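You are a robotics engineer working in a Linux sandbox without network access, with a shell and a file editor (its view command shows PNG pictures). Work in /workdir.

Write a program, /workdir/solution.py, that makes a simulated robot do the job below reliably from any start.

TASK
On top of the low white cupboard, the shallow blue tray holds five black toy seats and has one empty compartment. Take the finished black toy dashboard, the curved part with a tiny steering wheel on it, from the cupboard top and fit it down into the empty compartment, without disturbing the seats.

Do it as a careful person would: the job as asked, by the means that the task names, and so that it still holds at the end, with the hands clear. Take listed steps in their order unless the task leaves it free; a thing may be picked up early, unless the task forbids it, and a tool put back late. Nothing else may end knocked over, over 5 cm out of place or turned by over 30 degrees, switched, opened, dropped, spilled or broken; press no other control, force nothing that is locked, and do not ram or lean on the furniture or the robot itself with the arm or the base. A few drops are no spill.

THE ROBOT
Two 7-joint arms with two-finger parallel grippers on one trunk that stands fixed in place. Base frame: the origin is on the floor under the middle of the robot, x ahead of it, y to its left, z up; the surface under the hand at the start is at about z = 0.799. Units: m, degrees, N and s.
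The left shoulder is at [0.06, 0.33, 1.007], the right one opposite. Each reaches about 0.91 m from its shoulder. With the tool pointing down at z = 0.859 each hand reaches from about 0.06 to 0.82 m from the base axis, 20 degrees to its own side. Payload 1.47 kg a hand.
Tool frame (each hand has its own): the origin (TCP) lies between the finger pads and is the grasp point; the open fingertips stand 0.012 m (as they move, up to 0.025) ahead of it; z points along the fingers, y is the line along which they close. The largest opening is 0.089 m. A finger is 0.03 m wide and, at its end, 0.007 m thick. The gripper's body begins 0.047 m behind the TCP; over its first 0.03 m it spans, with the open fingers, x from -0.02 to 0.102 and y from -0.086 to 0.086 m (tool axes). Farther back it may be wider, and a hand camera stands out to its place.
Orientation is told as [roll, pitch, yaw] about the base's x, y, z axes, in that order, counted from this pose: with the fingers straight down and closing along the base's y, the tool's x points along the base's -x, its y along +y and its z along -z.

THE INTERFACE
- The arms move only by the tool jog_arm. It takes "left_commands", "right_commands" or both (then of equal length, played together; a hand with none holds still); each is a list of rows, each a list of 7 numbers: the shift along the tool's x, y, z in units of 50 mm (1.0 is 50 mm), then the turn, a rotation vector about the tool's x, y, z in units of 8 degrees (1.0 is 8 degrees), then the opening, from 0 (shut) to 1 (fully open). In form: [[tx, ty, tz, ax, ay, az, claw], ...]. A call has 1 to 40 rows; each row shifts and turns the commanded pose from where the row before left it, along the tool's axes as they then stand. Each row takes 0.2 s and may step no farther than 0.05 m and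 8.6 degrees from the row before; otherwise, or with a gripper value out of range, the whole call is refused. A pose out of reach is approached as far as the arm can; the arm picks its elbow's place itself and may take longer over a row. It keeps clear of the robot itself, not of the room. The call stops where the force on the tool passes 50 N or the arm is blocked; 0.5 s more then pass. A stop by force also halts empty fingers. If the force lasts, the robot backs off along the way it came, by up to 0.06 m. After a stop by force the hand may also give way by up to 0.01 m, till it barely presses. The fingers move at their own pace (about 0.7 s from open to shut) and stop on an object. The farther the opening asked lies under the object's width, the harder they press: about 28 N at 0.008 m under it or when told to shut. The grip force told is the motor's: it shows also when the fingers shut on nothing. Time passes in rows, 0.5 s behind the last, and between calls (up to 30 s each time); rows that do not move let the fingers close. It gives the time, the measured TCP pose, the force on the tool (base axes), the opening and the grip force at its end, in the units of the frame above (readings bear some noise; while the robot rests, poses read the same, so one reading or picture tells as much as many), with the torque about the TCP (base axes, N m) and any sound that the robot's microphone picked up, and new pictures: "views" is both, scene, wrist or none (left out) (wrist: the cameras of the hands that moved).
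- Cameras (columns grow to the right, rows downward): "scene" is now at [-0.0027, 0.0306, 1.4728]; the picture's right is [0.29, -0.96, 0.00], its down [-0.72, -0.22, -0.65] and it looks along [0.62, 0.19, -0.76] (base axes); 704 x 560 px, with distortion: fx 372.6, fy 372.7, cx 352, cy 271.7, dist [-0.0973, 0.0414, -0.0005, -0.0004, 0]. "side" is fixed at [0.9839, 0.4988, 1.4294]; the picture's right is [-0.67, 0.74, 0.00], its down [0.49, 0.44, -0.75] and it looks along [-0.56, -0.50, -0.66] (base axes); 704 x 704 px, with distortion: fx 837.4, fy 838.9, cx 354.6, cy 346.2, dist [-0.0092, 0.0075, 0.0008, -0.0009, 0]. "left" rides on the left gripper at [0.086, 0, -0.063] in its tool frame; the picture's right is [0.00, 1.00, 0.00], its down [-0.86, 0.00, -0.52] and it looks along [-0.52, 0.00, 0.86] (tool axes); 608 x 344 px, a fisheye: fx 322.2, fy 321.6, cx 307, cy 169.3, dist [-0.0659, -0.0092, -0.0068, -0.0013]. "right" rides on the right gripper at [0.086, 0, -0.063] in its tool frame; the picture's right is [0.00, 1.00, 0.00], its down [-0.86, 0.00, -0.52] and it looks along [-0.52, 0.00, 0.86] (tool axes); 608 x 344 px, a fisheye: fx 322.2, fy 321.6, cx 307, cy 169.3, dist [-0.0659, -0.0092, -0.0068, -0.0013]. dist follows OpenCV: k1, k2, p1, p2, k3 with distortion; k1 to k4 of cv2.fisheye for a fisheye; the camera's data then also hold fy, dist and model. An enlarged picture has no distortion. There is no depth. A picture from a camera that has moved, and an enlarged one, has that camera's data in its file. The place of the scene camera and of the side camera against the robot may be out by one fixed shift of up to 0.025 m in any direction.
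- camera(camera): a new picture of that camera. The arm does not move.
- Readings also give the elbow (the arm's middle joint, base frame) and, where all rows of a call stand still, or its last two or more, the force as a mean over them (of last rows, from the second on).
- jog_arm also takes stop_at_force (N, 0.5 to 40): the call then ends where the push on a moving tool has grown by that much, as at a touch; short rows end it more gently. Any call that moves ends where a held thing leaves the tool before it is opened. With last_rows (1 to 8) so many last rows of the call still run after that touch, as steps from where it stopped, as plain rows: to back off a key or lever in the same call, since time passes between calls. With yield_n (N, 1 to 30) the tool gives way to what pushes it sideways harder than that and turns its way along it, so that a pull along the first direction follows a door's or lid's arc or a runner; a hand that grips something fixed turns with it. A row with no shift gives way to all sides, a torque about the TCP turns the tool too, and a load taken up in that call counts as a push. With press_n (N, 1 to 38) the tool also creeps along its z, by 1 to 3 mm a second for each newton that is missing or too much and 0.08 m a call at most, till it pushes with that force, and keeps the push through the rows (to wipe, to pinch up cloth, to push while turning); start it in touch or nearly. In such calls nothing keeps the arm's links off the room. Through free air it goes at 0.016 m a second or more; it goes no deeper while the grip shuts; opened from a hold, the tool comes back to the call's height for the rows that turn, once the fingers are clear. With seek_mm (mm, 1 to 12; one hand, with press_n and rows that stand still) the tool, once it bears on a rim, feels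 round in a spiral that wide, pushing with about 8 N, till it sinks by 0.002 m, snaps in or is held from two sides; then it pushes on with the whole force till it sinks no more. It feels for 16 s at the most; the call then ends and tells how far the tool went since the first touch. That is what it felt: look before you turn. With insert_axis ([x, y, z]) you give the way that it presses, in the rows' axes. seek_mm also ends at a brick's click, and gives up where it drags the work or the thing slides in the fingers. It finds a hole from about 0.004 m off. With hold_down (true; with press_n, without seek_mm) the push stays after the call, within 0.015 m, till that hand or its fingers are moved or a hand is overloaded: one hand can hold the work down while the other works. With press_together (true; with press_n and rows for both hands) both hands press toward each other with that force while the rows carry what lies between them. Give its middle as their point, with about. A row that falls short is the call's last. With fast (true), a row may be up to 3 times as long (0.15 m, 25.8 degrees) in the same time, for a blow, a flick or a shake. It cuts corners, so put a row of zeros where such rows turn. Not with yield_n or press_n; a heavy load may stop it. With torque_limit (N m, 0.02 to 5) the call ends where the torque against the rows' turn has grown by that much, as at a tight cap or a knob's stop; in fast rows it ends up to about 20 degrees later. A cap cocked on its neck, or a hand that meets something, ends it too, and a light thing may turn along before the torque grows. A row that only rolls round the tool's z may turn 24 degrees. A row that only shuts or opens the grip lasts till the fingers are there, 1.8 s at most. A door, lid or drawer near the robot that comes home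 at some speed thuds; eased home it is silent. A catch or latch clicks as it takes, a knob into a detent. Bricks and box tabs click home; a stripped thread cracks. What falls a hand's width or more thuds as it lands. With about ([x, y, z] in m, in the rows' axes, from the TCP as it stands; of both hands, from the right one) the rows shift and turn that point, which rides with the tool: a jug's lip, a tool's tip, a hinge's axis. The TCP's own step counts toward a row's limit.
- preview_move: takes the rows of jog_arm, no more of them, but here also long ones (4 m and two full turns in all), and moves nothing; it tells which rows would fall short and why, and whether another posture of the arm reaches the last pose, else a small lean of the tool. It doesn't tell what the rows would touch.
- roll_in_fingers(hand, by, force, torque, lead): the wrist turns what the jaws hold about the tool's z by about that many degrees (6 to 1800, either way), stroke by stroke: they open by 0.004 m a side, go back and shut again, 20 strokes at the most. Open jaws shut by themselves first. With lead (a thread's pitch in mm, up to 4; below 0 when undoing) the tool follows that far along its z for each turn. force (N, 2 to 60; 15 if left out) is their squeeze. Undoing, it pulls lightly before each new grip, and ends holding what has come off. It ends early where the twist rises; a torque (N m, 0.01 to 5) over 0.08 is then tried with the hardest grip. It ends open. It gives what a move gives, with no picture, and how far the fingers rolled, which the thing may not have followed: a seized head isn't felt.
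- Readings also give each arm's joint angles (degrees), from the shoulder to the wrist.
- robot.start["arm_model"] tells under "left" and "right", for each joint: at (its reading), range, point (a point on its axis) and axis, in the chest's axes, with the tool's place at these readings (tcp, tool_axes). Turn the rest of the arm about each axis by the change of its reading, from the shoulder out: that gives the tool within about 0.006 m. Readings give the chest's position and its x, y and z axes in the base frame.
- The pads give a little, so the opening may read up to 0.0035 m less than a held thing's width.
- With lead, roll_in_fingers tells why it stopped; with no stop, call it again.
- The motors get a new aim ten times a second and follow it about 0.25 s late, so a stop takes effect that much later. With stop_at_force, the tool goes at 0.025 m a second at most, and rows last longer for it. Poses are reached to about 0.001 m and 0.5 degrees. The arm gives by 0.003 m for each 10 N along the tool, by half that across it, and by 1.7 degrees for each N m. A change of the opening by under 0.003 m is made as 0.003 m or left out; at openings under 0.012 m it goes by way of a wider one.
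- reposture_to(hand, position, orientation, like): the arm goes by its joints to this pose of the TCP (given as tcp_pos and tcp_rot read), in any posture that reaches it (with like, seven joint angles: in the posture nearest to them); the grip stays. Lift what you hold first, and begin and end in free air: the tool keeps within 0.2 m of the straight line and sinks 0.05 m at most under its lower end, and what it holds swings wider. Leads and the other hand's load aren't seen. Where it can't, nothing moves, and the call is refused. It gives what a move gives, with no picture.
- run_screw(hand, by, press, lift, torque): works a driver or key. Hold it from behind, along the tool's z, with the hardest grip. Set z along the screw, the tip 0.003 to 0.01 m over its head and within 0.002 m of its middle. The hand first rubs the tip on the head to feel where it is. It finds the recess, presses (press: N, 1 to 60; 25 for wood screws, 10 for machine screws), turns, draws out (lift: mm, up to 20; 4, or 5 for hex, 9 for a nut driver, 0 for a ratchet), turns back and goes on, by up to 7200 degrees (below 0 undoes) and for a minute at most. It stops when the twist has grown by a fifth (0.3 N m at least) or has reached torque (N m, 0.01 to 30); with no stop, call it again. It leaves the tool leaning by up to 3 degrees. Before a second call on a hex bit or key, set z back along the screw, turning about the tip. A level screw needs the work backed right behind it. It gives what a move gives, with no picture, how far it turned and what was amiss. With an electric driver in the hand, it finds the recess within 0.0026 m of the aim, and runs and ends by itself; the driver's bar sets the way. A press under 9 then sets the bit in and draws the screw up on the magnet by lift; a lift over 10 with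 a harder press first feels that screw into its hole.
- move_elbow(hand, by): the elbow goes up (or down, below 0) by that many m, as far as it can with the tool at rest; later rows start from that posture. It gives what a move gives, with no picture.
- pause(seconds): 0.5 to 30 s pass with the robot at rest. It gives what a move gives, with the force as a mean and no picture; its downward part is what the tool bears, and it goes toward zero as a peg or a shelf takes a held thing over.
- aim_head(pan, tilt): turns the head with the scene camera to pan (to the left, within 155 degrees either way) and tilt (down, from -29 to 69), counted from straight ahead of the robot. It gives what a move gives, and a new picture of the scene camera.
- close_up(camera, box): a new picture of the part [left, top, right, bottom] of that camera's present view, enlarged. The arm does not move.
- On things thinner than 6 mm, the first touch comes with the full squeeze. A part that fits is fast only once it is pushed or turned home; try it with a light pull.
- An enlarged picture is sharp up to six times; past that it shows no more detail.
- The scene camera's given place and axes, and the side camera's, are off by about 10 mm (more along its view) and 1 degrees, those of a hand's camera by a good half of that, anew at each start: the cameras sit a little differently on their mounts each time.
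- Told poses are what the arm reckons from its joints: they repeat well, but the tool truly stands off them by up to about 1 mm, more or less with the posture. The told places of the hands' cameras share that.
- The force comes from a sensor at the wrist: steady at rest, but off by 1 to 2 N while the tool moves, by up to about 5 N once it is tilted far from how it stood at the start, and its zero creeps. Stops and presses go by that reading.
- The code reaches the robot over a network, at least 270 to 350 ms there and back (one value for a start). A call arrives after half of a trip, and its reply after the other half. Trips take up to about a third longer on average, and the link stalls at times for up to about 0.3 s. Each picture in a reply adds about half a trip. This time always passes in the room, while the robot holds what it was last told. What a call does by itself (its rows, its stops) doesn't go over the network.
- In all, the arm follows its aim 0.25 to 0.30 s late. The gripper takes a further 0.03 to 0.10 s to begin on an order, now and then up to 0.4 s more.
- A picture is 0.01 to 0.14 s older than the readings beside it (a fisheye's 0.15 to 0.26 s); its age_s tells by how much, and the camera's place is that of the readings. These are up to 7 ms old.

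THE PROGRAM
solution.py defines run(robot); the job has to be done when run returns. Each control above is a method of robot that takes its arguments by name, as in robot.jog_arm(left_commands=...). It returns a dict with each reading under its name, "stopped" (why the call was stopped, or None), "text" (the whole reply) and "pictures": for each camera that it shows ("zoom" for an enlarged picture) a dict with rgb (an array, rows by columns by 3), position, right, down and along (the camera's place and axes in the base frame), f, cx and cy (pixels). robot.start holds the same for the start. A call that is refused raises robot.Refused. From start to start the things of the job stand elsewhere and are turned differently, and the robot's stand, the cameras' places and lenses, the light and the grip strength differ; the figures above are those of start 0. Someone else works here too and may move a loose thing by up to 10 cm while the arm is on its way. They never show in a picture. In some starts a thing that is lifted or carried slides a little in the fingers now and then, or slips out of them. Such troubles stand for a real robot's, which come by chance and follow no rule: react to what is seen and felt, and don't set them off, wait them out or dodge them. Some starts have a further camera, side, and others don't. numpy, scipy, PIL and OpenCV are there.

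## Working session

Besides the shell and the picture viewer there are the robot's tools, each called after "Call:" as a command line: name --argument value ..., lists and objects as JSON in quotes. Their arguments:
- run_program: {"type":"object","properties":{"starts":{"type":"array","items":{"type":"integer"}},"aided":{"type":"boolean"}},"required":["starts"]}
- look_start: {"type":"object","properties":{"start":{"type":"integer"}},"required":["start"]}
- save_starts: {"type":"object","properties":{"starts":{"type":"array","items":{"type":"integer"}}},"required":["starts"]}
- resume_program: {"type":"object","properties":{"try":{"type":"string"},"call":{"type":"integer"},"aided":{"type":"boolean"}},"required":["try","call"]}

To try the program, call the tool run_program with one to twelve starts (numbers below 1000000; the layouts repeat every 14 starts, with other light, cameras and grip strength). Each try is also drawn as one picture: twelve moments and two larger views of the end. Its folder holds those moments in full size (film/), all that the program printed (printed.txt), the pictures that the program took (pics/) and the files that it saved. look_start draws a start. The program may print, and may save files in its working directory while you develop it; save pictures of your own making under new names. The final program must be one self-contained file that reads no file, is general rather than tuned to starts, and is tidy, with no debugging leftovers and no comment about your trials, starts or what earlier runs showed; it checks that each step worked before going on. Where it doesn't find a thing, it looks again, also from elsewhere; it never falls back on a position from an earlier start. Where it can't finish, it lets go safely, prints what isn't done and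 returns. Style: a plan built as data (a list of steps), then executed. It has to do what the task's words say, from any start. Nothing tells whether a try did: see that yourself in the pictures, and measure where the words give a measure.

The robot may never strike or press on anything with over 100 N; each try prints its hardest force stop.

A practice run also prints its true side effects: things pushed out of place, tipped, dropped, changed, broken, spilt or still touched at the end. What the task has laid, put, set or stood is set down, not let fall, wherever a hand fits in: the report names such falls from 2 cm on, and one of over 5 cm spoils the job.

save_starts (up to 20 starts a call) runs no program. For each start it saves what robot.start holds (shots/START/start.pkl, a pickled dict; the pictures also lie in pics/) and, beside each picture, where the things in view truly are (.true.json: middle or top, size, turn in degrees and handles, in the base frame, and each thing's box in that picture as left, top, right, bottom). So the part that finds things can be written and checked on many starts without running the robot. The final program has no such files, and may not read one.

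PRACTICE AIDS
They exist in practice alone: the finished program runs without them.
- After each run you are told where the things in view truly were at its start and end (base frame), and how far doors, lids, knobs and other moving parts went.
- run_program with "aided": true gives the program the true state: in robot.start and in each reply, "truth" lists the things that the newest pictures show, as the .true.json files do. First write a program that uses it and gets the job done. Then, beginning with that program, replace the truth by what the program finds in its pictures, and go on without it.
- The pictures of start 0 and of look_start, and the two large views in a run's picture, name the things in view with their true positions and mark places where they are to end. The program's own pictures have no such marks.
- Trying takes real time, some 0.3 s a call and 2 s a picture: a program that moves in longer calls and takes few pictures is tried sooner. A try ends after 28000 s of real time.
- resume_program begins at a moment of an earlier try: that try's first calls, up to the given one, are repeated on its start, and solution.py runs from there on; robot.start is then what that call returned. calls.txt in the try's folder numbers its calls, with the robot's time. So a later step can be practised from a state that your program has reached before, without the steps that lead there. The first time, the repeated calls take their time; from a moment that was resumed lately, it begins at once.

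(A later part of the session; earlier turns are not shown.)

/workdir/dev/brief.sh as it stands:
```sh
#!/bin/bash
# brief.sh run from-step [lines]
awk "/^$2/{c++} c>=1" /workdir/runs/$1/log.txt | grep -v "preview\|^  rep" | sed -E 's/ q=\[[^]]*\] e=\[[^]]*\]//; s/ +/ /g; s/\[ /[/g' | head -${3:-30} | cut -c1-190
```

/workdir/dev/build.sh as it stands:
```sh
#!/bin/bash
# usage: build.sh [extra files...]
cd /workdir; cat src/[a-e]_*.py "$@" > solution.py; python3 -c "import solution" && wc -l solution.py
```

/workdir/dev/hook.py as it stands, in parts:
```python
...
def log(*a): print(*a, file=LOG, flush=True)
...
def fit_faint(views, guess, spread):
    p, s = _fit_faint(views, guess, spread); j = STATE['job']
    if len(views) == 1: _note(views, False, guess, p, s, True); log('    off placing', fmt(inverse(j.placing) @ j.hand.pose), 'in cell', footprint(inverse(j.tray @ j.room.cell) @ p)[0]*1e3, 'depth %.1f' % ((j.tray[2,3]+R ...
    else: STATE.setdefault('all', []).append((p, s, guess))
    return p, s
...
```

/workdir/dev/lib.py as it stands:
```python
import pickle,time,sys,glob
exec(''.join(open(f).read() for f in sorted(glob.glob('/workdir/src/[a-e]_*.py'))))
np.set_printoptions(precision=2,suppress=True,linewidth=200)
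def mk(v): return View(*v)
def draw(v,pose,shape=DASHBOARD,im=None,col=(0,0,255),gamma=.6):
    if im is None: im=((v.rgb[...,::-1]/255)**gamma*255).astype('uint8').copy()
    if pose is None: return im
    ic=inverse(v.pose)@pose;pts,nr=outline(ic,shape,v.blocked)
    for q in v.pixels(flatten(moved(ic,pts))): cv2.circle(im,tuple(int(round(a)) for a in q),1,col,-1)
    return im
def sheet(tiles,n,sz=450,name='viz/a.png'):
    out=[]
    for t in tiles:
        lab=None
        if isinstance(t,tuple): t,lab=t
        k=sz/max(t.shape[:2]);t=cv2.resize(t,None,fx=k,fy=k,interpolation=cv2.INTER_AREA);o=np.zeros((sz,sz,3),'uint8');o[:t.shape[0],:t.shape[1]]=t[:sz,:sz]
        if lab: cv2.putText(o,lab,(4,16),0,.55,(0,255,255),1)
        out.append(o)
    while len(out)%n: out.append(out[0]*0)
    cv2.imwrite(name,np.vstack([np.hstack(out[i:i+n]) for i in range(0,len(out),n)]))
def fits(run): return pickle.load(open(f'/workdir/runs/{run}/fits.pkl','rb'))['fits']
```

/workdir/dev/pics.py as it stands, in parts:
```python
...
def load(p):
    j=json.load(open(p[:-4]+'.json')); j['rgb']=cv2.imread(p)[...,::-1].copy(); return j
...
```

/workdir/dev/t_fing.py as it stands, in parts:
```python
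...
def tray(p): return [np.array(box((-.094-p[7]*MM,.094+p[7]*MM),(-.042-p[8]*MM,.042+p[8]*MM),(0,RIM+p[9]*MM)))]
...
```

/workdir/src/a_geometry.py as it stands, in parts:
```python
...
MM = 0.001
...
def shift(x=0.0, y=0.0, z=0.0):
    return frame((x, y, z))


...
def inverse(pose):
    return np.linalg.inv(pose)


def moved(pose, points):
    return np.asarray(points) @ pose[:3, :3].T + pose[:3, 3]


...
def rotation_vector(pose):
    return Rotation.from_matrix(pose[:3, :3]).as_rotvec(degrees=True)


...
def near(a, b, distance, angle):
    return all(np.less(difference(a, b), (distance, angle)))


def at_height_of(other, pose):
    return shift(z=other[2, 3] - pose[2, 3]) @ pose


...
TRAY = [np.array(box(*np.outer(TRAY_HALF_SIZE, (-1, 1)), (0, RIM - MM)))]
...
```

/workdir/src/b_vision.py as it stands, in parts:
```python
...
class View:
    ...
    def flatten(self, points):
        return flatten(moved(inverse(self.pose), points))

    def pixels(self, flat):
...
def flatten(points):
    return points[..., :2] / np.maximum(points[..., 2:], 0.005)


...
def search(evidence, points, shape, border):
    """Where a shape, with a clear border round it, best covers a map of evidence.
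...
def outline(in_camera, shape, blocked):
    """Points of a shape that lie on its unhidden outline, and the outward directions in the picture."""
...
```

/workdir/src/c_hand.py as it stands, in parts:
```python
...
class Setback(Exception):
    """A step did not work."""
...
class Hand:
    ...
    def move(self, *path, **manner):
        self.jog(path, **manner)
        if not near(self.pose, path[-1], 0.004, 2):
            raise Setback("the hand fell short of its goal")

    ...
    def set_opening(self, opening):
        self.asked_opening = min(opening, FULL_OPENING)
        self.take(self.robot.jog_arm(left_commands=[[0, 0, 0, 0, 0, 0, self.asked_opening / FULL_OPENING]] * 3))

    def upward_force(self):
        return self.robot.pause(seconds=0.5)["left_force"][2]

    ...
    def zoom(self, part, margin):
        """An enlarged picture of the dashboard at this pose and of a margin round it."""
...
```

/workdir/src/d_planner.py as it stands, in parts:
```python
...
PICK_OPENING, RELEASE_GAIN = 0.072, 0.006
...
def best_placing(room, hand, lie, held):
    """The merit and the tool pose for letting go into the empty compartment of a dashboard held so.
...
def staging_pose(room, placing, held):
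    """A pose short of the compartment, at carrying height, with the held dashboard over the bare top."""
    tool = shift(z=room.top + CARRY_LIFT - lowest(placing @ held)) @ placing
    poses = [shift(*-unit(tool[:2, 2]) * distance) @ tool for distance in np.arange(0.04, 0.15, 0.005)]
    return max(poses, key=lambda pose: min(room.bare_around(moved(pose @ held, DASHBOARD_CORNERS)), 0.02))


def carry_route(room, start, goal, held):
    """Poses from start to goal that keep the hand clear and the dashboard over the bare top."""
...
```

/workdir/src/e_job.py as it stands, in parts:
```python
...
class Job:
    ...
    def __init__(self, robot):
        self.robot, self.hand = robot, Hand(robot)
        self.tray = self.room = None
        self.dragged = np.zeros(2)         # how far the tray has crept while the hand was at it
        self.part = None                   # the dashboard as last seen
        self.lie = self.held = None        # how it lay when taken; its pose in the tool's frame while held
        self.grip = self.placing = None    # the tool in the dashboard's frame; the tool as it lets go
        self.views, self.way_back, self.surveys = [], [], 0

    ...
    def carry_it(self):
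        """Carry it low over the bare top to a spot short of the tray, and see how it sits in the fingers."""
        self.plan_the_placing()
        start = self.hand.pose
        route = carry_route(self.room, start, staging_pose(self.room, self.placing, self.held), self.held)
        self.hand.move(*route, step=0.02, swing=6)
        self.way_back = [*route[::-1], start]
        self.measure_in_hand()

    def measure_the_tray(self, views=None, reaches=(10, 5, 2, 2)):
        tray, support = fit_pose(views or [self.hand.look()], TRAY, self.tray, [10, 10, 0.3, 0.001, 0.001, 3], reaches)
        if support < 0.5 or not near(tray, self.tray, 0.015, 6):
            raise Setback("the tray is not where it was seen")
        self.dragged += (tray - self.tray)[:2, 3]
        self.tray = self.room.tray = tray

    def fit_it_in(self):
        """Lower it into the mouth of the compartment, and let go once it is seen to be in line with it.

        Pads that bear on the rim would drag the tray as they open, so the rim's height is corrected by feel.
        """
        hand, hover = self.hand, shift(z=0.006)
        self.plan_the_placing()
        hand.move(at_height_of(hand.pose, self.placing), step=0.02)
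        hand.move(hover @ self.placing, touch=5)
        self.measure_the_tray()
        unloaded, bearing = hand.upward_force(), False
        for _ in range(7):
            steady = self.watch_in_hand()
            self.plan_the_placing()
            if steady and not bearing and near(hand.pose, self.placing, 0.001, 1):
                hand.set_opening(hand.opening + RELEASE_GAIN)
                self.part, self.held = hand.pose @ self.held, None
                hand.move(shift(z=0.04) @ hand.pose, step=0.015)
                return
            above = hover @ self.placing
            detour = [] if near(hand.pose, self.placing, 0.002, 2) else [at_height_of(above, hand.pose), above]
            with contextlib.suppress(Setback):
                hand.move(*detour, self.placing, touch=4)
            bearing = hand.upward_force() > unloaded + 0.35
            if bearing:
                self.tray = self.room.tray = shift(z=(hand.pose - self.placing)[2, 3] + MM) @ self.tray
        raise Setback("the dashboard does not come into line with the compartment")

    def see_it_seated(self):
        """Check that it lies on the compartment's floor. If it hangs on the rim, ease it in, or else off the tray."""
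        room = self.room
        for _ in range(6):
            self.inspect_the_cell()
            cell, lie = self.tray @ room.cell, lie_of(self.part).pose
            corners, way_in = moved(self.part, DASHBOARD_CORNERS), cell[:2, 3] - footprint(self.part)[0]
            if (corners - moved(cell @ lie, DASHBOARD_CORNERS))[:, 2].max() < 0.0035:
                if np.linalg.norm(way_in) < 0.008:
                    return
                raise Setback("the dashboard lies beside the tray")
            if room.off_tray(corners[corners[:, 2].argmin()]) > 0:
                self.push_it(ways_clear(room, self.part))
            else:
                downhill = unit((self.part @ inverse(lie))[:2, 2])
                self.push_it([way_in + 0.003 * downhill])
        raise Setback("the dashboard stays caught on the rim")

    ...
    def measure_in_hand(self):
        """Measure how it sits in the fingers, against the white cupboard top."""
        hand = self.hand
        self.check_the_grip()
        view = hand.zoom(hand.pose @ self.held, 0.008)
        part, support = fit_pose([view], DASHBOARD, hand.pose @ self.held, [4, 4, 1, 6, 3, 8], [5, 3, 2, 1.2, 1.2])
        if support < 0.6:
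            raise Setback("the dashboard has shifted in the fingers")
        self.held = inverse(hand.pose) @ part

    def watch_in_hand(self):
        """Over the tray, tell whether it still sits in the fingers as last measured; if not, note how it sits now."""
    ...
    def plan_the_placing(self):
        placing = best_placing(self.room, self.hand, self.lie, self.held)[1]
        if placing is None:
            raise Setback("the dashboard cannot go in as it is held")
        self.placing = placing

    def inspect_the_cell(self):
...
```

```bash
cd /workdir; cat > dev/t_q.py <<'E'
import glob,re,sys,numpy as np
for run in sorted(sum([glob.glob('runs/'+a+'*') for a in sys.argv[1:]],[])):
    L=open(run+'/log.txt').read()
    if 'fit_it_in' not in L: continue
    A=L.split('fit_it_in')[-1].split('see_it_seated')[0]
    Q=np.array([re.search(r'q=\[(.*?)\]',l)[1].split() for l in A.split('\n') if l.startswith('  jog')],int)
    print(run[5:].replace('start',''),int(run.split('start')[1])%14,Q[-2].tolist(),'dq',abs(np.diff(Q,axis=0)).max(1).tolist())
E
python3 dev/t_q.py 030 031 021 | sort -k2,2n; python3 -c "
import pickle;s=pickle.load(open('shots/0/start.pkl','rb'));print(s['arm_model']['left']['range'])"
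```

```text
021_70 0 [-113, -56, 131, 97, -17, -3, 66] dq [4, 0, 9]
031_112 0 [-116, -58, 133, 93, -17, -3, 66] dq [1, 1, 0, 6]
021_71 1 [25, 52, 10, 88, 15, -15, -21] dq [2, 0, 7]
031_113 1 [-128, -64, 131, 79, -56, -30, 89] dq [4, 1, 0, 12]
021_72 2 [-126, -42, 152, 103, -15, -4, 42] dq [1, 0, 7]
030_100 2 [-137, -41, 165, 96, -18, 8, 39] dq [1, 1, 11, 0, 6]
031_100 2 [-128, -43, 154, 101, -15, -2, 41] dq [1, 1, 1, 0, 6]
031_114 2 [-128, -43, 154, 100, -15, -1, 40] dq [1, 1, 1, 1, 5]
030_101 3 [2, 56, 42, 79, -90, 43, 83] dq [1, 1, 0, 4]
031_115 3 [1, 57, 44, 79, -92, 45, 84] dq [1, 2, 0, 5]
030_102 4 [-20, 50, 57, 102, -102, 45, 91] dq [1, 1, 0, 5]
031_116 4 [62, 43, -39, 109, 18, 0, 22] dq [1, 2, 0, 5]
021_61 5 [53, 43, -11, 97, 78, -16, -52] dq [10, 0, 33]
030_103 5 [69, 53, -37, 94, 68, -2, -30] dq [1, 15, 0, 9]
031_117 5 [43, 49, 1, 81, 99, -21, -81] dq [2, 13, 3, 15, 0, 16]
021_62 6 [-129, -49, 150, 88, -8, 12, 45] dq [6, 0, 7]
030_104 6 [-131, -54, 151, 81, -7, 14, 45] dq [1, 0, 0, 1, 5]
031_104 6 [-133, -52, 153, 82, -9, 14, 45] dq [3, 1, 0, 4]
031_118 6 [-131, -53, 151, 83, -9, 11, 45] dq [1, 4, 0, 4]
021_63 7 [22, 46, 8, 81, -46, 29, 63] dq [1, 0, 6]
030_105 7 [23, 47, 7, 80, -47, 29, 64] dq [1, 1, 0, 4]
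021_64 8 [46, 56, -31, 81, -24, 5, 61] dq [1, 1, 8]
030_106 8 [4, 58, 35, 76, -110, 39, 100] dq [1, 1, 0, 5]
031_106 8 [48, 57, -33, 81, -23, 4, 62] dq [1, 2, 0, 5]
021_65 9 [18, 53, 14, 72, -62, 30, 72] dq [3, 0, 7]
030_107 9 [17, 55, 16, 70, -64, 30, 72] dq [1, 1, 0, 4]
021_66 10 [-142, -64, 154, 66, -21, 3, 51] dq [5, 0, 7]
030_108 10 [-135, -66, 145, 68, -26, 5, 68] dq [1, 1, 0, 5]
021_67 11 [76, 67, -59, 84, 49, 21, 15] dq [10, 1, 5]
030_109 11 [70, 74, -62, 73, 57, 26, 13] dq [1, 0, 1, 3]
021_68 12 [-117, -48, 140, 98, -1, 8, 44] dq [2, 0, 6]
030_110 12 [-119, -46, 143, 100, -3, 7, 44] dq [1, 1, 0, 4]
021_69 13 [-120, -56, 131, 96, -43, -26, 75] dq [10, 1, 12]
030_111 13 [-128, -58, 139, 86, -46, -20, 75] dq [2, 1, 0, 8]
[[-175.0, 175.0], [-116.0, 118.0], [-175.0, 175.0], [-3.0, 181.0], [-175.0, 175.0], [-95.0, 178.0], [-175.0, 175.0]]
```

```bash
cd /workdir; for r in runs/031*; do echo $r $(grep -h "^  pause" $r/log.txt | sed -E 's/.*\[(.*), (.*), (.*)\] \[.* (8[0-9.]+) *\]/\3@\4/'); done; dev/brief.sh 031_start113 take_it 26
```

```text
runs/031_start100 -0.3@849.1 0.2@843. -0.4@843.9
runs/031_start104 0.7@849.2 0.5@844.8
runs/031_start106 0.0@847.6 -0.3@843.1
runs/031_start112 3.1@847.6 2.9@841.8
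runs/031_start113 0.4@847.9 0.5@841.3
runs/031_start114 0.1@849.2 0.6@842.4 0.0@843.3
runs/031_start115 -0.1@849. -0.2@843.7
runs/031_start116 -1.4@850.3 -1.5@844.5
runs/031_start117 0.2@848.6 -0.1@842.7 -0.2@839.9 0.2@842.3
runs/031_start118 -0.7@848.7 -0.7@842.7
take_it
 jog t=52.6 n=4 [591.2 -30.3 889.1] w=72.0 g=0.0 F=[1.0, -1.1, 2.8] 
 fit part s=0.92 [588.1 -38.1 800.8] [-0. -0. 4.] d=[-0.3 0.5 -0. ] [-0. -0. -0.] None
 jog t=55.9 n=3 [591.4 -28.6 848.4] w=72.0 g=0.1 F=[1.0, -1.3, 2.6] 
 fit part s=0.92 [588.1 -38.2 800.8] [-0. -0. 4.] d=[0. -0.1 -0. ] [-0. -0. 0.] None
 jog t=58.5 n=2 [592. -29.7 829. ] w=72.0 g=0.2 F=[0.9, -1.2, 2.6] 
 fit part s=0.88 [588.3 -38.3 800.8] [-0. -0. 4.] d=[0.2 -0. -0. ] [-0. -0. -0.] None
 jog t=60.8 n=3 [591.9 -29.7 829.2] w=55.7 g=18.7 F=[1.0, -1.0, 2.5] 
 jog t=62.5 n=4 [591.6 -29.5 855.3] w=55.7 g=18.4 F=[1.1, -1.2, 2.3] 
 fit part s=0.95 [588.6 -39.1 826.2] [-0.9 0.4 4.4] d=[0.8 -0.9 -0.3] [-0.9 0.4 0.4] None
carry_it
 jog t=66.6 n=13 [673.1 -21.7 856.4] w=51.2 g=0.1 F=[3.1, -2.3, 0.4] stopped in row 13 (left hand): the held thing left the tool; the commanded pose is now the measured one
 SETBACK the arm stopped: stopped in row 13 (left hand): the held thing left the tool; the commanded pose is now the measured one
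 jog t=68.3 n=3 [673.3 -21.3 856.2] w=61.3 g=0.0 F=[3.2, -2.0, 0.7] 
 jog t=70.0 n=4 [672.8 -21.4 970.2] w=61.3 g=0.1 F=[3.1, -2.1, 0.7] 
measure_the_dashboard
 jog t=71.7 n=4 [644. -6.6 1008.7] w=61.3 g=0.1 F=[2.3, -1.0, -0.2] 
 jog t=74.3 n=4 [570. 67.6 982.5] w=61.3 g=0.0 F=[2.3, -1.1, -0.3] 
 fit part s=0.92 [607. 48.1 800.8] [-0. -0. -66.] d=[-0.2 -0.4 -0. ] [-0. -0. 0.] None
 fit part s=0.21 [606.1 47.4 800.8] [0. 0. -63.6] d=[0.1 -1.5 0. ] [0. 0. 2.4] None
 fit part s=0.24 [607.1 48.1 800.8] [-0. 0. 115.5] d=[0.2 0.3 0. ] [-0. 0. 1.5] None
 fit part s=0.34 [609.6 49.2 800.8] [0. 0. 116.2] d=[0.1 -2.4 0. ] [0. 0. 2.2] None
reach_for_it
 grip head=77 pitch=55 pickhead=11 clear=94.5 reach=239 | placehead=-29 clear=5.0 reach=109 cpu=1.2
 jog t=80.4 n=3 [570.3 67.2 982.5] w=72.5 g=0.0 F=[2.2, -0.9, -0.1] 
 jog t=82.1 n=4 [570.6 66.6 1079.7] w=72.5 g=0.0 F=[2.3, -0.9, 0.0] 
```

```bash
cd /workdir; python3 - <<'E'
def sub(f,a,b):
    s=open(f).read(); assert s.count(a)==1,(f,a,s.count(a)); open(f,'w').write(s.replace(a,b))
J='src/e_job.py'
s=open(J).read(); a=s.index('    def fit_it_in(self):'); b=s.index('    def see_it_seated(self):')
s=s[:a]+'''    def fit_it_in(self):
        """Lower it into the mouth of the compartment, and let go once it is seen to be in line with it.

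        Pads that bear on the rim would drag the tray as they open, so their height is corrected by feel.
        The hand may dip as it turns, so it turns only where it hovers.
        """
        hand, hover = self.hand, shift(z=0.006)
        goal = self.plan_the_placing()
        hand.move(at_height_of(hand.pose, goal), step=0.02)
        hand.move(hover @ goal, touch=5)
        unloaded, bearing = hand.upward_force(), False
        for _ in range(7):
            self.measure_the_tray()
            steady = self.watch_in_hand()
            goal = self.tray @ self.placing if steady else self.plan_the_placing()
            if steady and not bearing and near(hand.pose, goal, 0.001, 1):
                hand.set_opening(hand.opening + RELEASE_GAIN)
                self.part, self.held = hand.pose @ self.held, None
                hand.move(shift(z=0.04) @ hand.pose, step=0.015)
                return
            if not near(at_height_of(goal, hand.pose), goal, 0.002, 0.6):
                hand.move(at_height_of(hover @ goal, hand.pose), hover @ goal, step=0.003, swing=1)
            with contextlib.suppress(Setback):
                hand.move(goal, step=0.002, touch=3)
            bearing = hand.upward_force() > unloaded + 0.4
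            if bearing:
                self.placing = shift(z=(hand.pose - goal)[2, 3] + MM) @ self.placing
        raise Setback("the dashboard does not come into line with the compartment")

'''+s[b:]
open(J,'w').write(s)
sub(J,'''        self.plan_the_placing()
        start = self.hand.pose
        route = carry_route(self.room, start, staging_pose(self.room, self.placing, self.held), self.held)
''','''        start = self.hand.pose
        route = carry_route(self.room, start, staging_pose(self.room, self.plan_the_placing(), self.held), self.held)
''')
sub(J,'''        placing = best_placing(self.room, self.hand, self.lie, self.held)[1]
        if placing is None:
            raise Setback("the dashboard cannot go in as it is held")
        self.placing = placing
''','''        """The tool's pose for letting go, which is also noted relative to the tray."""
        goal = best_placing(self.room, self.hand, self.lie, self.held)[1]
        if goal is None:
            raise Setback("the dashboard cannot go in as it is held")
        self.placing = inverse(self.tray) @ goal
        return goal
''')
sub(J,"# the tool in the dashboard's frame; the tool as it lets go","# the tool in the dashboard's frame, and in the tray's as it lets go")
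sub(J,'''        view = hand.zoom(hand.pose @ self.held, 0.008)
        part, support = fit_faint([view], hand.pose @ self.held, [2, 2, 0.5, 2, 2, 4])
        if support < 0.35:
            raise Setback("the dashboard has shifted in the fingers")
        steady = near(part, hand.pose @ self.held, 0.001, 4)
''','''        view = hand.zoom(hand.pose @ self.held, 0.008)
        expected = hand.pose @ self.held
        part, support = fit_faint([view], expected, [2, 2, 0.5, 2, 2, 4])
        if support < 0.35:
            raise Setback("the dashboard has shifted in the fingers")
        steady = near(at_height_of(expected, part), expected, 0.001, 5)
''')
sub('dev/hook.py','inverse(j.placing) @ j.hand.pose','inverse(j.tray @ j.placing) @ j.hand.pose')
E
dev/build.sh dev/hook.py
```

```text
1223 solution.py
```

Call:
run_program --starts '[117,119,120,121,122,123,124,125,126,127,128,131]'

```text
start 117: the program ran to its end; ended at 129 s after 61 calls; force stops 0; side effects: none; picture: runs/032_start117/film.png
truly, at the start (base frame, m): finished toy dashboard middle [0.54, 0.052, 0.804], turned -167.0 degrees; front right cell of the blue packing tray top [0.689, -0.042, 0.802], turned -90.0 degrees; parts bin middle [0.69, -0.2, 0.862], turned -93.0 degrees; yellow weighing dish middle [0.6, 0.28, 0.81], turned -86.0 degrees; toy rear seat middle [0.69, 0.024, 0.809], turned -90.0 degrees; toy rear seat middle [0.731, -0.038, 0.809], turned -90.0 degrees; blue packing tray middle [0.71, 0.02, 0.808], turned -90.0 degrees; toy rear seat middle [0.731, 0.024, 0.809], turned -90.0 degrees; toy rear seat middle [0.69, 0.086, 0.809], turned -90.0 degrees
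truly, at the end (base frame, m): finished toy dashboard middle [0.689, -0.045, 0.806], turned -106.0 degrees; front right cell of the blue packing tray top [0.689, -0.042, 0.802], turned -90.0 degrees; toy rear seat middle [0.69, 0.024, 0.809], turned -90.0 degrees; toy rear seat middle [0.69, 0.086, 0.809], turned -90.0 degrees; blue packing tray middle [0.71, 0.02, 0.808], turned -90.0 degrees; toy rear seat middle [0.731, 0.024, 0.809], turned -90.0 degrees; toy rear seat middle [0.731, 0.086, 0.809], turned -90.0 degrees; toy rear seat middle [0.731, -0.038, 0.809], turned -90.0 degrees; yellow weighing dish middle [0.6, 0.28, 0.81], turned -86.0 degrees; parts bin middle [0.69, -0.2, 0.862], turned -93.0 degrees
truly, parts that move: left supply cupboard door turns from 0 (shut) to 108 (open) degrees: 0 at the start, 0 to 0 on the way, 0 at the end; right supply cupboard door turns from 0 (shut) to 108 (open) degrees: 0 at the start, 0 to 0 on the way, 0 at the end
Done: the dashboard lies in the compartment.

start 119: the program ran to its end; ended at 117 s after 56 calls; force stops 0; side effects: none; picture: runs/032_start119/film.png
truly, at the start (base frame, m): finished toy dashboard middle [0.68, 0.228, 0.804], turned 50.0 degrees; front right cell of the blue packing tray top [0.731, -0.002, 0.802], turned -90.0 degrees; parts bin middle [0.69, -0.2, 0.862], turned -93.0 degrees; toy rear seat middle [0.732, 0.064, 0.809], turned -90.0 degrees; toy rear seat middle [0.773, 0.002, 0.809], turned -90.0 degrees; blue packing tray middle [0.752, 0.06, 0.808], turned -90.0 degrees; toy rear seat middle [0.773, 0.064, 0.809], turned -90.0 degrees; yellow weighing dish middle [0.642, 0.32, 0.81], turned -86.0 degrees; toy rear seat middle [0.732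, 0.126, 0.809], turned -90.0 degrees; toy rear seat middle [0.773, 0.126, 0.809], turned -90.0 degrees
truly, at the end (base frame, m): finished toy dashboard middle [0.732, -0.002, 0.806], turned 91.0 degrees; front right cell of the blue packing tray top [0.731, -0.002, 0.802], turned -90.0 degrees; toy rear seat middle [0.732, 0.064, 0.809], turned -90.0 degrees; toy rear seat middle [0.732, 0.126, 0.809], turned -90.0 degrees; blue packing tray middle [0.752, 0.06, 0.808], turned -90.0 degrees; toy rear seat middle [0.773, 0.064, 0.809], turned -90.0 degrees; toy rear seat middle [0.773, 0.126, 0.809], turned -90.0 degrees; toy rear seat middle [0.773, 0.002, 0.809], turned -90.0 degrees; yellow weighing dish middle [0.642, 0.32, 0.81], turned -86.0 degrees; parts bin middle [0.69, -0.2, 0.862], turned -93.0 degrees; tape dispenser middle [0.79, 0.32, 0.836], turned -80.0 degrees
truly, parts that move: left supply cupboard door turns from 0 (shut) to 108 (open) degrees: 0 at the start, 0 to 0 on the way, 0 at the end
Done: the dashboard lies in the compartment.

start 120: the program ran to its end; ended at 124 s after 56 calls; force stops 0; side effects: none; picture: runs/032_start120/film.png
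truly, at the start (base frame, m): finished toy dashboard middle [0.732, 0.072, 0.804], turned -110.0 degrees; front right cell of the blue packing tray top [0.789, 0.013, 0.802], turned -90.0 degrees; yellow weighing dish middle [0.7, 0.335, 0.81], turned -86.0 degrees; toy rear seat middle [0.79, 0.141, 0.809], turned -90.0 degrees; toy rear seat middle [0.79, 0.079, 0.809], turned -90.0 degrees
truly, at the end (base frame, m): finished toy dashboard middle [0.791, 0.013, 0.806], turned -91.0 degrees; front right cell of the blue packing tray top [0.789, 0.013, 0.802], turned -90.0 degrees; toy rear seat middle [0.79, 0.079, 0.809], turned -90.0 degrees; toy rear seat middle [0.79, 0.141, 0.809], turned -90.0 degrees; blue packing tray middle [0.81, 0.075, 0.808], turned -90.0 degrees; toy rear seat middle [0.831, 0.079, 0.809], turned -90.0 degrees; toy rear seat middle [0.831, 0.141, 0.809], turned -90.0 degrees; toy rear seat middle [0.831, 0.017, 0.809], turned -90.0 degrees; yellow weighing dish middle [0.7, 0.335, 0.81], turned -86.0 degrees; tape dispenser middle [0.89, 0.27, 0.836], turned -80.0 degrees
truly, parts that move: left supply cupboard door turns from 0 (shut) to 108 (open) degrees: 0 at the start, 0 to 0 on the way, 0 at the end
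Done: the dashboard lies in the compartment.

start 121: the program ran to its end; ended at 122 s after 56 calls; force stops 0; side effects: none; picture: runs/032_start121/film.png
truly, at the start (base frame, m): finished toy dashboard middle [0.619, 0.207, 0.804], turned 82.0 degrees; front right cell of the blue packing tray top [0.781, -0.002, 0.802], turned -90.0 degrees; parts bin middle [0.69, -0.2, 0.862], turned -93.0 degrees; yellow weighing dish middle [0.692, 0.32, 0.81], turned -86.0 degrees
truly, at the end (base frame, m): finished toy dashboard middle [0.781, -0.003, 0.806], turned 90.0 degrees; front right cell of the blue packing tray top [0.781, -0.002, 0.802], turned -90.0 degrees; toy rear seat middle [0.782, 0.064, 0.809], turned -90.0 degrees; toy rear seat middle [0.782, 0.126, 0.809], turned -90.0 degrees; blue packing tray middle [0.802, 0.06, 0.808], turned -90.0 degrees; toy rear seat middle [0.823, 0.064, 0.809], turned -90.0 degrees; toy rear seat middle [0.823, 0.126, 0.809], turned -90.0 degrees; toy rear seat middle [0.823, 0.002, 0.809], turned -90.0 degrees; yellow weighing dish middle [0.692, 0.32, 0.81], turned -86.0 degrees; parts bin middle [0.69, -0.2, 0.862], turned -93.0 degrees; tape dispenser middle [0.79, 0.32, 0.836], turned -80.0 degrees
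truly, parts that move: left supply cupboard door turns from 0 (shut) to 108 (open) degrees: 0 at the start, 0 to 0 on the way, 0 at the end
Done: the dashboard lies in the compartment.

start 122: the program ran to its end; ended at 184 s after 73 calls; force stops 0; side effects: none; picture: runs/032_start122/film.png
truly, at the start (base frame, m): finished toy dashboard middle [0.58, 0.162, 0.804], turned -64.0 degrees; front right cell of the blue packing tray top [0.829, -0.002, 0.802], turned -90.0 degrees; parts bin middle [0.74, -0.2, 0.862], turned -93.0 degrees
truly, at the end (base frame, m): finished toy dashboard middle [0.824, -0.005, 0.806], turned -103.0 degrees; front right cell of the blue packing tray top [0.827, -0.002, 0.802], turned -91.0 degrees; toy rear seat middle [0.829, 0.126, 0.809], turned -91.0 degrees; toy rear seat middle [0.828, 0.064, 0.809], turned -91.0 degrees; blue packing tray middle [0.848, 0.06, 0.808], turned -91.0 degrees; toy rear seat middle [0.87, 0.126, 0.809], turned -91.0 degrees; toy rear seat middle [0.869, 0.064, 0.809], turned -91.0 degrees; yellow weighing dish middle [0.74, 0.32, 0.81], turned -86.0 degrees; toy rear seat middle [0.869, 0.002, 0.809], turned -90.0 degrees; parts bin middle [0.74, -0.2, 0.862], turned -93.0 degrees; tape dispenser middle [0.84, 0.32, 0.836], turned -80.0 degrees
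truly, parts that move: left supply cupboard door turns from 0 (shut) to 108 (open) degrees: 0 at the start, 0 to 0 on the way, 0 at the end
Done: the dashboard lies in the compartment.

start 123: the program ran to its end; ended at 120 s after 56 calls; force stops 0; side effects: none; picture: runs/032_start123/film.png
truly, at the start (base frame, m): finished toy dashboard middle [0.545, 0.099, 0.804], turned -118.0 degrees; front right cell of the blue packing tray top [0.752, -0.052, 0.802], turned -90.0 degrees; parts bin middle [0.69, -0.25, 0.862], turned -93.0 degrees; toy rear seat middle [0.753, 0.014, 0.809], turned -90.0 degrees; toy rear seat middle [0.794, -0.048, 0.809], turned -90.0 degrees; yellow weighing dish middle [0.663, 0.27, 0.81], turned -86.0 degrees; blue packing tray middle [0.773, 0.01, 0.808], turned -90.0 degrees
truly, at the end (base frame, m): finished toy dashboard middle [0.753, -0.052, 0.806], turned -90.0 degrees; front right cell of the blue packing tray top [0.752, -0.052, 0.802], turned -90.0 degrees; toy rear seat middle [0.753, 0.014, 0.809], turned -90.0 degrees; toy rear seat middle [0.753, 0.076, 0.809], turned -90.0 degrees; blue packing tray middle [0.773, 0.01, 0.808], turned -90.0 degrees; toy rear seat middle [0.794, 0.014, 0.809], turned -90.0 degrees; toy rear seat middle [0.794, 0.076, 0.809], turned -90.0 degrees; toy rear seat middle [0.794, -0.048, 0.809], turned -90.0 degrees; yellow weighing dish middle [0.663, 0.27, 0.81], turned -86.0 degrees; parts bin middle [0.69, -0.25, 0.862], turned -93.0 degrees; tape dispenser middle [0.79, 0.27, 0.836], turned -80.0 degrees
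truly, parts that move: left supply cupboard door turns from 0 (shut) to 108 (open) degrees: 0 at the start, 0 to 0 on the way, 0 at the end
Done: the dashboard lies in the compartment.

start 124: the program ran to its end; ended at 123 s after 56 calls; force stops 0; side effects: none; picture: runs/032_start124/film.png
truly, at the start (base frame, m): finished toy dashboard middle [0.599, 0.048, 0.804], turned 86.0 degrees; front right cell of the blue packing tray top [0.693, -0.002, 0.802], turned -90.0 degrees; yellow weighing dish middle [0.604, 0.32, 0.81], turned -86.0 degrees; toy rear seat middle [0.694, 0.126, 0.809], turned -90.0 degrees; toy rear seat middle [0.694, 0.064, 0.809], turned -90.0 degrees; toy rear seat middle [0.735, 0.126, 0.809], turned -90.0 degrees; blue packing tray middle [0.714, 0.06, 0.808], turned -90.0 degrees
truly, at the end (base frame, m): finished toy dashboard middle [0.693, -0.002, 0.806], turned 90.0 degrees; front right cell of the blue packing tray top [0.693, -0.002, 0.802], turned -90.0 degrees; toy rear seat middle [0.694, 0.064, 0.809], turned -90.0 degrees; toy rear seat middle [0.694, 0.126, 0.809], turned -90.0 degrees; blue packing tray middle [0.714, 0.06, 0.808], turned -90.0 degrees; toy rear seat middle [0.735, 0.064, 0.809], turned -90.0 degrees; toy rear seat middle [0.735, 0.126, 0.809], turned -90.0 degrees; toy rear seat middle [0.735, 0.002, 0.809], turned -90.0 degrees; yellow weighing dish middle [0.604, 0.32, 0.81], turned -86.0 degrees; parts bin middle [0.74, -0.2, 0.862], turned -93.0 degrees
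truly, parts that move: left supply cupboard door turns from 0 (shut) to 108 (open) degrees: 0 at the start, 0 to 0 on the way, 0 at the end; right supply cupboard door turns from 0 (shut) to 108 (open) degrees: 0 at the start, 0 to 0 on the way, 0 at the end
Done: the dashboard lies in the compartment.

start 125: the program ran to its end; ended at 125 s after 56 calls; force stops 0; side effects: none; picture: runs/032_start125/film.png
truly, at the start (base frame, m): finished toy dashboard middle [0.569, -0.008, 0.804], turned -40.0 degrees; front right cell of the blue packing tray top [0.739, -0.052, 0.802], turned -90.0 degrees; yellow weighing dish middle [0.65, 0.27, 0.81], turned -86.0 degrees; parts bin middle [0.74, -0.2, 0.862], turned -93.0 degrees; toy rear seat middle [0.74, 0.076, 0.809], turned -90.0 degrees; toy rear seat middle [0.74, 0.014, 0.809], turned -90.0 degrees; toy rear seat middle [0.781, 0.076, 0.809], turned -90.0 degrees; blue packing tray middle [0.76, 0.01, 0.808], turned -90.0 degrees; toy rear seat middle [0.781, 0.014, 0.809], turned -90.0 degrees
truly, at the end (base frame, m): finished toy dashboard middle [0.74, -0.056, 0.806], turned -106.0 degrees; front right cell of the blue packing tray top [0.739, -0.052, 0.802], turned -90.0 degrees; toy rear seat middle [0.74, 0.014, 0.809], turned -90.0 degrees; toy rear seat middle [0.74, 0.076, 0.809], turned -90.0 degrees; blue packing tray middle [0.76, 0.01, 0.808], turned -90.0 degrees; toy rear seat middle [0.781, 0.014, 0.809], turned -90.0 degrees; toy rear seat middle [0.781, 0.076, 0.809], turned -90.0 degrees; toy rear seat middle [0.781, -0.048, 0.809], turned -90.0 degrees; yellow weighing dish middle [0.65, 0.27, 0.81], turned -86.0 degrees; parts bin middle [0.74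, -0.2, 0.862], turned -93.0 degrees
truly, parts that move: right supply cupboard door turns from 0 (shut) to 108 (open) degrees: 0 at the start, 0 to 0 on the way, 0 at the end
Done: the dashboard lies in the compartment.

start 126: the program ran to its end; ended at 126 s after 56 calls; force stops 0; side effects: none; picture: runs/032_start126/film.png
truly, at the start (base frame, m): finished toy dashboard middle [0.665, 0.235, 0.804], turned 151.0 degrees; front right cell of the blue packing tray top [0.74, -0.002, 0.802], turned -90.0 degrees; yellow weighing dish middle [0.651, 0.32, 0.81], turned -86.0 degrees; parts bin middle [0.69, -0.2, 0.862], turned -93.0 degrees
truly, at the end (base frame, m): finished toy dashboard middle [0.74, -0.003, 0.806], turned 90.0 degrees; front right cell of the blue packing tray top [0.74, -0.002, 0.802], turned -90.0 degrees; toy rear seat middle [0.741, 0.064, 0.809], turned -90.0 degrees; toy rear seat middle [0.741, 0.126, 0.809], turned -90.0 degrees; blue packing tray middle [0.761, 0.06, 0.808], turned -90.0 degrees; toy rear seat middle [0.782, 0.064, 0.809], turned -90.0 degrees; toy rear seat middle [0.782, 0.126, 0.809], turned -90.0 degrees; toy rear seat middle [0.782, 0.002, 0.809], turned -90.0 degrees; yellow weighing dish middle [0.651, 0.32, 0.81], turned -86.0 degrees; parts bin middle [0.69, -0.2, 0.862], turned -93.0 degrees; tape dispenser middle [0.79, 0.32, 0.836], turned -80.0 degrees
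truly, parts that move: left supply cupboard door turns from 0 (shut) to 108 (open) degrees: 0 at the start, 0 to 0 on the way, 0 at the end
Done: the dashboard lies in the compartment.

start 127: the program ran to its end; ended at 125 s after 56 calls; force stops 0; side effects: none; picture: runs/032_start127/film.png
truly, at the start (base frame, m): finished toy dashboard middle [0.59, -0.033, 0.804], turned 4.0 degrees; front right cell of the blue packing tray top [0.739, -0.067, 0.802], turned -90.0 degrees; parts bin middle [0.74, -0.2, 0.862], turned -93.0 degrees; yellow weighing dish middle [0.65, 0.255, 0.81], turned -86.0 degrees
truly, at the end (base frame, m): finished toy dashboard middle [0.739, -0.064, 0.806], turned 68.0 degrees; front right cell of the blue packing tray top [0.739, -0.067, 0.802], turned -90.0 degrees; toy rear seat middle [0.74, 0.061, 0.809], turned -90.0 degrees; toy rear seat middle [0.74, -0.001, 0.809], turned -90.0 degrees; blue packing tray middle [0.76, -0.005, 0.808], turned -90.0 degrees; toy rear seat middle [0.781, 0.061, 0.809], turned -90.0 degrees; toy rear seat middle [0.781, -0.001, 0.809], turned -90.0 degrees; toy rear seat middle [0.781, -0.063, 0.809], turned -90.0 degrees; yellow weighing dish middle [0.65, 0.255, 0.81], turned -86.0 degrees; parts bin middle [0.74, -0.2, 0.862], turned -93.0 degrees
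truly, parts that move: right supply cupboard door turns from 0 (shut) to 108 (open) degrees: 0 at the start, 0 to 0 on the way, 0 at the end
Done: the dashboard lies in the compartment.

start 128: the program ran to its end; ended at 121 s after 57 calls; force stops 0; side effects: none; picture: runs/032_start128/film.png
truly, at the start (base frame, m): finished toy dashboard middle [0.533, 0.043, 0.804], turned -55.0 degrees; front right cell of the blue packing tray top [0.689, -0.037, 0.802], turned -90.0 degrees; parts bin middle [0.69, -0.2, 0.862], turned -93.0 degrees; yellow weighing dish middle [0.6, 0.285, 0.81], turned -86.0 degrees; toy rear seat middle [0.69, 0.029, 0.809], turned -90.0 degrees
truly, at the end (base frame, m): finished toy dashboard middle [0.689, -0.04, 0.806], turned -103.0 degrees; front right cell of the blue packing tray top [0.69, -0.037, 0.802], turned -90.0 degrees; toy rear seat middle [0.69, 0.029, 0.809], turned -90.0 degrees; toy rear seat middle [0.69, 0.091, 0.809], turned -90.0 degrees; blue packing tray middle [0.71, 0.025, 0.808], turned -90.0 degrees; toy rear seat middle [0.731, 0.029, 0.809], turned -90.0 degrees; toy rear seat middle [0.731, 0.091, 0.809], turned -90.0 degrees; toy rear seat middle [0.731, -0.033, 0.809], turned -90.0 degrees; yellow weighing dish middle [0.6, 0.285, 0.81], turned -86.0 degrees; parts bin middle [0.69, -0.2, 0.862], turned -93.0 degrees
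truly, parts that move: right supply cupboard door turns from 0 (shut) to 108 (open) degrees: 0 at the start, 0 to 0 on the way, 0 at the end; left supply cupboard door turns from 0 (shut) to 108 (open) degrees: 0 at the start, 0 to 0 on the way, 0 at the end
Done: the dashboard lies in the compartment.

start 131: the program ran to its end; ended at 119 s after 56 calls; force stops 0; side effects: none; picture: runs/032_start131/film.png
truly, at the start (base frame, m): finished toy dashboard middle [0.54, 0.052, 0.804], turned -167.0 degrees; front right cell of the blue packing tray top [0.689, -0.042, 0.802], turned -90.0 degrees; yellow weighing dish middle [0.6, 0.28, 0.81], turned -86.0 degrees; parts bin middle [0.69, -0.2, 0.862], turned -93.0 degrees; toy rear seat middle [0.69, 0.086, 0.809], turned -90.0 degrees
truly, at the end (base frame, m): finished toy dashboard middle [0.689, -0.045, 0.806], turned -107.0 degrees; front right cell of the blue packing tray top [0.689, -0.042, 0.802], turned -90.0 degrees; toy rear seat middle [0.69, 0.024, 0.809], turned -90.0 degrees; toy rear seat middle [0.69, 0.086, 0.809], turned -90.0 degrees; blue packing tray middle [0.71, 0.02, 0.808], turned -90.0 degrees; toy rear seat middle [0.731, 0.024, 0.809], turned -90.0 degrees; toy rear seat middle [0.731, 0.086, 0.809], turned -90.0 degrees; toy rear seat middle [0.731, -0.038, 0.809], turned -90.0 degrees; yellow weighing dish middle [0.6, 0.28, 0.81], turned -86.0 degrees; parts bin middle [0.69, -0.2, 0.862], turned -93.0 degrees
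truly, parts that move: left supply cupboard door turns from 0 (shut) to 108 (open) degrees: 0 at the start, 0 to 0 on the way, 0 at the end; right supply cupboard door turns from 0 (shut) to 108 (open) degrees: 0 at the start, 0 to 0 on the way, 0 at the end
Done: the dashboard lies in the compartment.
```

```bash
cd /workdir; dev/brief.sh 032_start122 carry_it 26; echo; dev/brief.sh 032_start127 reach_for_it 40 | grep -v "^ jog"
```

```text
carry_it
 jog t=67.2 n=13 [756.8 13.1 858.7] w=55.1 g=16.5 F=[-0.4, 0.3, 0.1] 
 fit part s=0.94 [762.7 14.5 827.5] [0.1 0.1 -104. ] d=[0.1 0. -0.8] [-0.1 0.1 0. ] None
measure_the_tray
 fit tray s=0.58 [848.1 56.1 801.1] [0. 0. 89.7] d=[-2.9 1.9 -0.6] [0. 0. -0.2] 
fit_it_in
 jog t=70.3 n=5 [817.1 -5.7 858.6] w=55.1 g=17.2 F=[-0.2, 0.1, 0.2] 
 jog t=71.8 n=2 [816.7 -5.7 849.3] w=55.1 g=16.1 F=[-0.3, 0.1, 0.3] 
 pause [-0.3, 0.0, 0.2] [816.8 -5.5 849.4]
 fit tray s=0.80 [849.1 56.6 800.6] [0. 0. 90.] d=[0.5 -1. -0.5] [0. -0. 0.3] 
 fit faint s=0.61 [823.1 -4.3 818.3] [2.4 2.3 -104.3] d=[-0.1 0.2 -0.5] [2.3 2. -0. ] None
 off placing [4.4 0.9 -5.7] [-0. 0.1 0.4] in cell [-0.5 1.6] depth -0.6
 jog t=76.4 n=5 [819. -5. 842.6] w=55.1 g=16.4 F=[-0.5, 0.1, 0.2] 
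 pause [-0.3, 0.1, 0.0] [819.1 -4.9 842.6]
 fit tray s=0.82 [849.1 56.6 800.2] [0. -0. 90.] d=[0. -0.1 -0.4] [0. -0. -0.] 
 fit faint s=0.64 [825.3 -4.2 810.8] [2. 0.6 -103.7] d=[-0.1 0.2 -0.9] [2. 0.8 0.2] None
 off placing [0.7 0.1 0.2] [-0.1 -0. -0.3] in cell [-0.3 -0.7] depth 5.6
 jog t=80.8 n=3 [819. -4.9 842.6] w=60.3 g=0.0 F=[-0.3, 0.1, -0.1] 
 jog t=82.5 n=4 [819.4 -5.1 882.7] w=60.3 g=0.0 F=[-0.6, 0.2, -0.2] 
see_it_seated
 jog t=84.2 n=4 [819.3 -6. 969.4] w=60.7 g=0.1 F=[-0.4, 0.2, 0.0] 
 jog t=85.9 n=3 [819.4 -6. 969.3] w=88.4 g=0.0 F=[-0.5, 0.3, 0.1] 
 jog t=87.6 n=4 [790.1 11.3 984.1] w=88.8 g=0.0 F=[0.0, 0.1, 0.1] 
 jog t=92.1 n=7 [662.5 67. 952.7] w=88.4 g=0.1 F=[-0.7, 0.0, 0.1] 
 fit tray s=0.99 [849.9 60. 798.4] [0. -0. 89.9] d=[3.4 -0.8 -1.7] [0. -0. -0.] 
 fit faint s=0.52 [825.6 -4.2 802.8] [1.7 -6.6 -103.8] d=[0.5 -0.4 -4.5] [-1.8 8. -13.8] None

reach_for_it
 grip head=-103 pitch=55 pickhead=-99 clear=63.4 reach=138 | placehead=-31 clear=10.0 reach=106 cpu=0.6
take_it
 fit part s=0.91 [588.1 -35.7 799.4] [-0. -0. 4.] d=[0.4 0.2 0. ] [-0. 0. 0.] None
 fit part s=0.92 [588.2 -35.8 799.4] [-0. -0. 4.] d=[0.1 -0.1 0. ] [-0. 0. -0.1] None
 fit part s=0.89 [588. -35.5 799.4] [-0. -0. 4.] d=[-0.2 0.3 0. ] [-0. 0. -0.] None
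 fit part s=0.94 [588. -35.9 825.3] [-0.6 0.4 4. ] d=[0.1 -0.3 0. ] [-0.6 0.4 -0. ] None
carry_it
 fit part s=0.94 [679.4 -25.7 825.2] [0.3 0.4 69.9] d=[0. 0. -0.] [-0. 0.2 -0. ] None
measure_the_tray
 fit tray s=0.99 [760. -3.7 800.2] [-0. -0. 90.] d=[0.1 0.2 0.7] [-0. -0. 0.] 
fit_it_in
 pause [0.2, -0.4, 0.5] [737.1 -61. 848.3]
 fit tray s=0.98 [760.5 -3.9 800.3] [-0. 0. 89.9] d=[-0.2 -0.5 0.1] [-0. 0. -0.1] 
 fit faint s=0.40 [743.2 -66. 819.5] [-0.3 0.8 70.1] d=[-0.1 0.1 -0.6] [-0.2 0.5 0.1] None
 off placing [5.2 -1.4 -3.8] [-0.2 0.2 -0.2] in cell [1.1 -0.5] depth -3.0
 pause [0.1, -0.6, 0.4] [736.5 -62.5 841.9]
 fit tray s=0.93 [760.5 -4.2 800.5] [-0. 0. 90.] d=[-0.2 -0. 0.3] [-0. -0. 0.1] 
 fit faint s=0.38 [742.5 -67.1 813.8] [0.9 -2.2 70. ] d=[0. 0.1 -0.1] [0.8 -2. 0.1] None
 off placing [0. 0.1 -0.1] [0. -0.1 0.1] in cell [-0.2 0.3] depth 3.7
see_it_seated
 fit tray s=1.00 [760.5 -3.9 800.1] [-0. -0. 90.] d=[0.3 0. -0.4] [-0. -0. -0.] 
```

```bash
cd /workdir; cat > dev/t_trf.py <<'E'
exec(open('dev/lib.py').read())
D=pickle.load(open(f'runs/{sys.argv[1]}/fits.pkl','rb')); T=[]
for f in [f for f in D['fits'] if f['tray'] and len(f['views'])==1 and f['step'] in('measure_the_tray','fit_it_in')][:2]:
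    v=mk(f['views'][0]); im=cv2.resize(((v.rgb[...,::-1]/255)**.8*255).astype('uint8'),None,fx=2,fy=2,interpolation=cv2.INTER_CUBIC)
    for pose,col in ((f['guess'],(0,255,0)),(f['pose'],(0,0,255))):
        ic=inverse(v.pose)@pose;pts,nr=outline(ic,TRAY,v.blocked)
        for q in v.pixels(flatten(moved(ic,pts)))*2+.5: cv2.circle(im,tuple(int(round(a)) for a in q),2,col,-1)
    T.append(im); print(f['guess'][:3,3]*1e3,f['pose'][:3,3]*1e3,f['support'],f['views'][0][1][:3,3]*1e3,rotation_vector(f['views'][0][1]))
cv2.imwrite('viz/a.png',np.vstack(T))
E
python3 dev/t_trf.py 032_start122
```

```text
[850.    58.97 801.69] [848.12  56.07 801.08] 0.5839283 [ 2.39 -7.42 -8.34] [-0.23  0.17 -0.43]
[848.12  56.07 801.08] [849.08  56.58 800.58] 0.804017 [ 2.39 -7.42 -8.34] [-0.23  0.17 -0.43]
```

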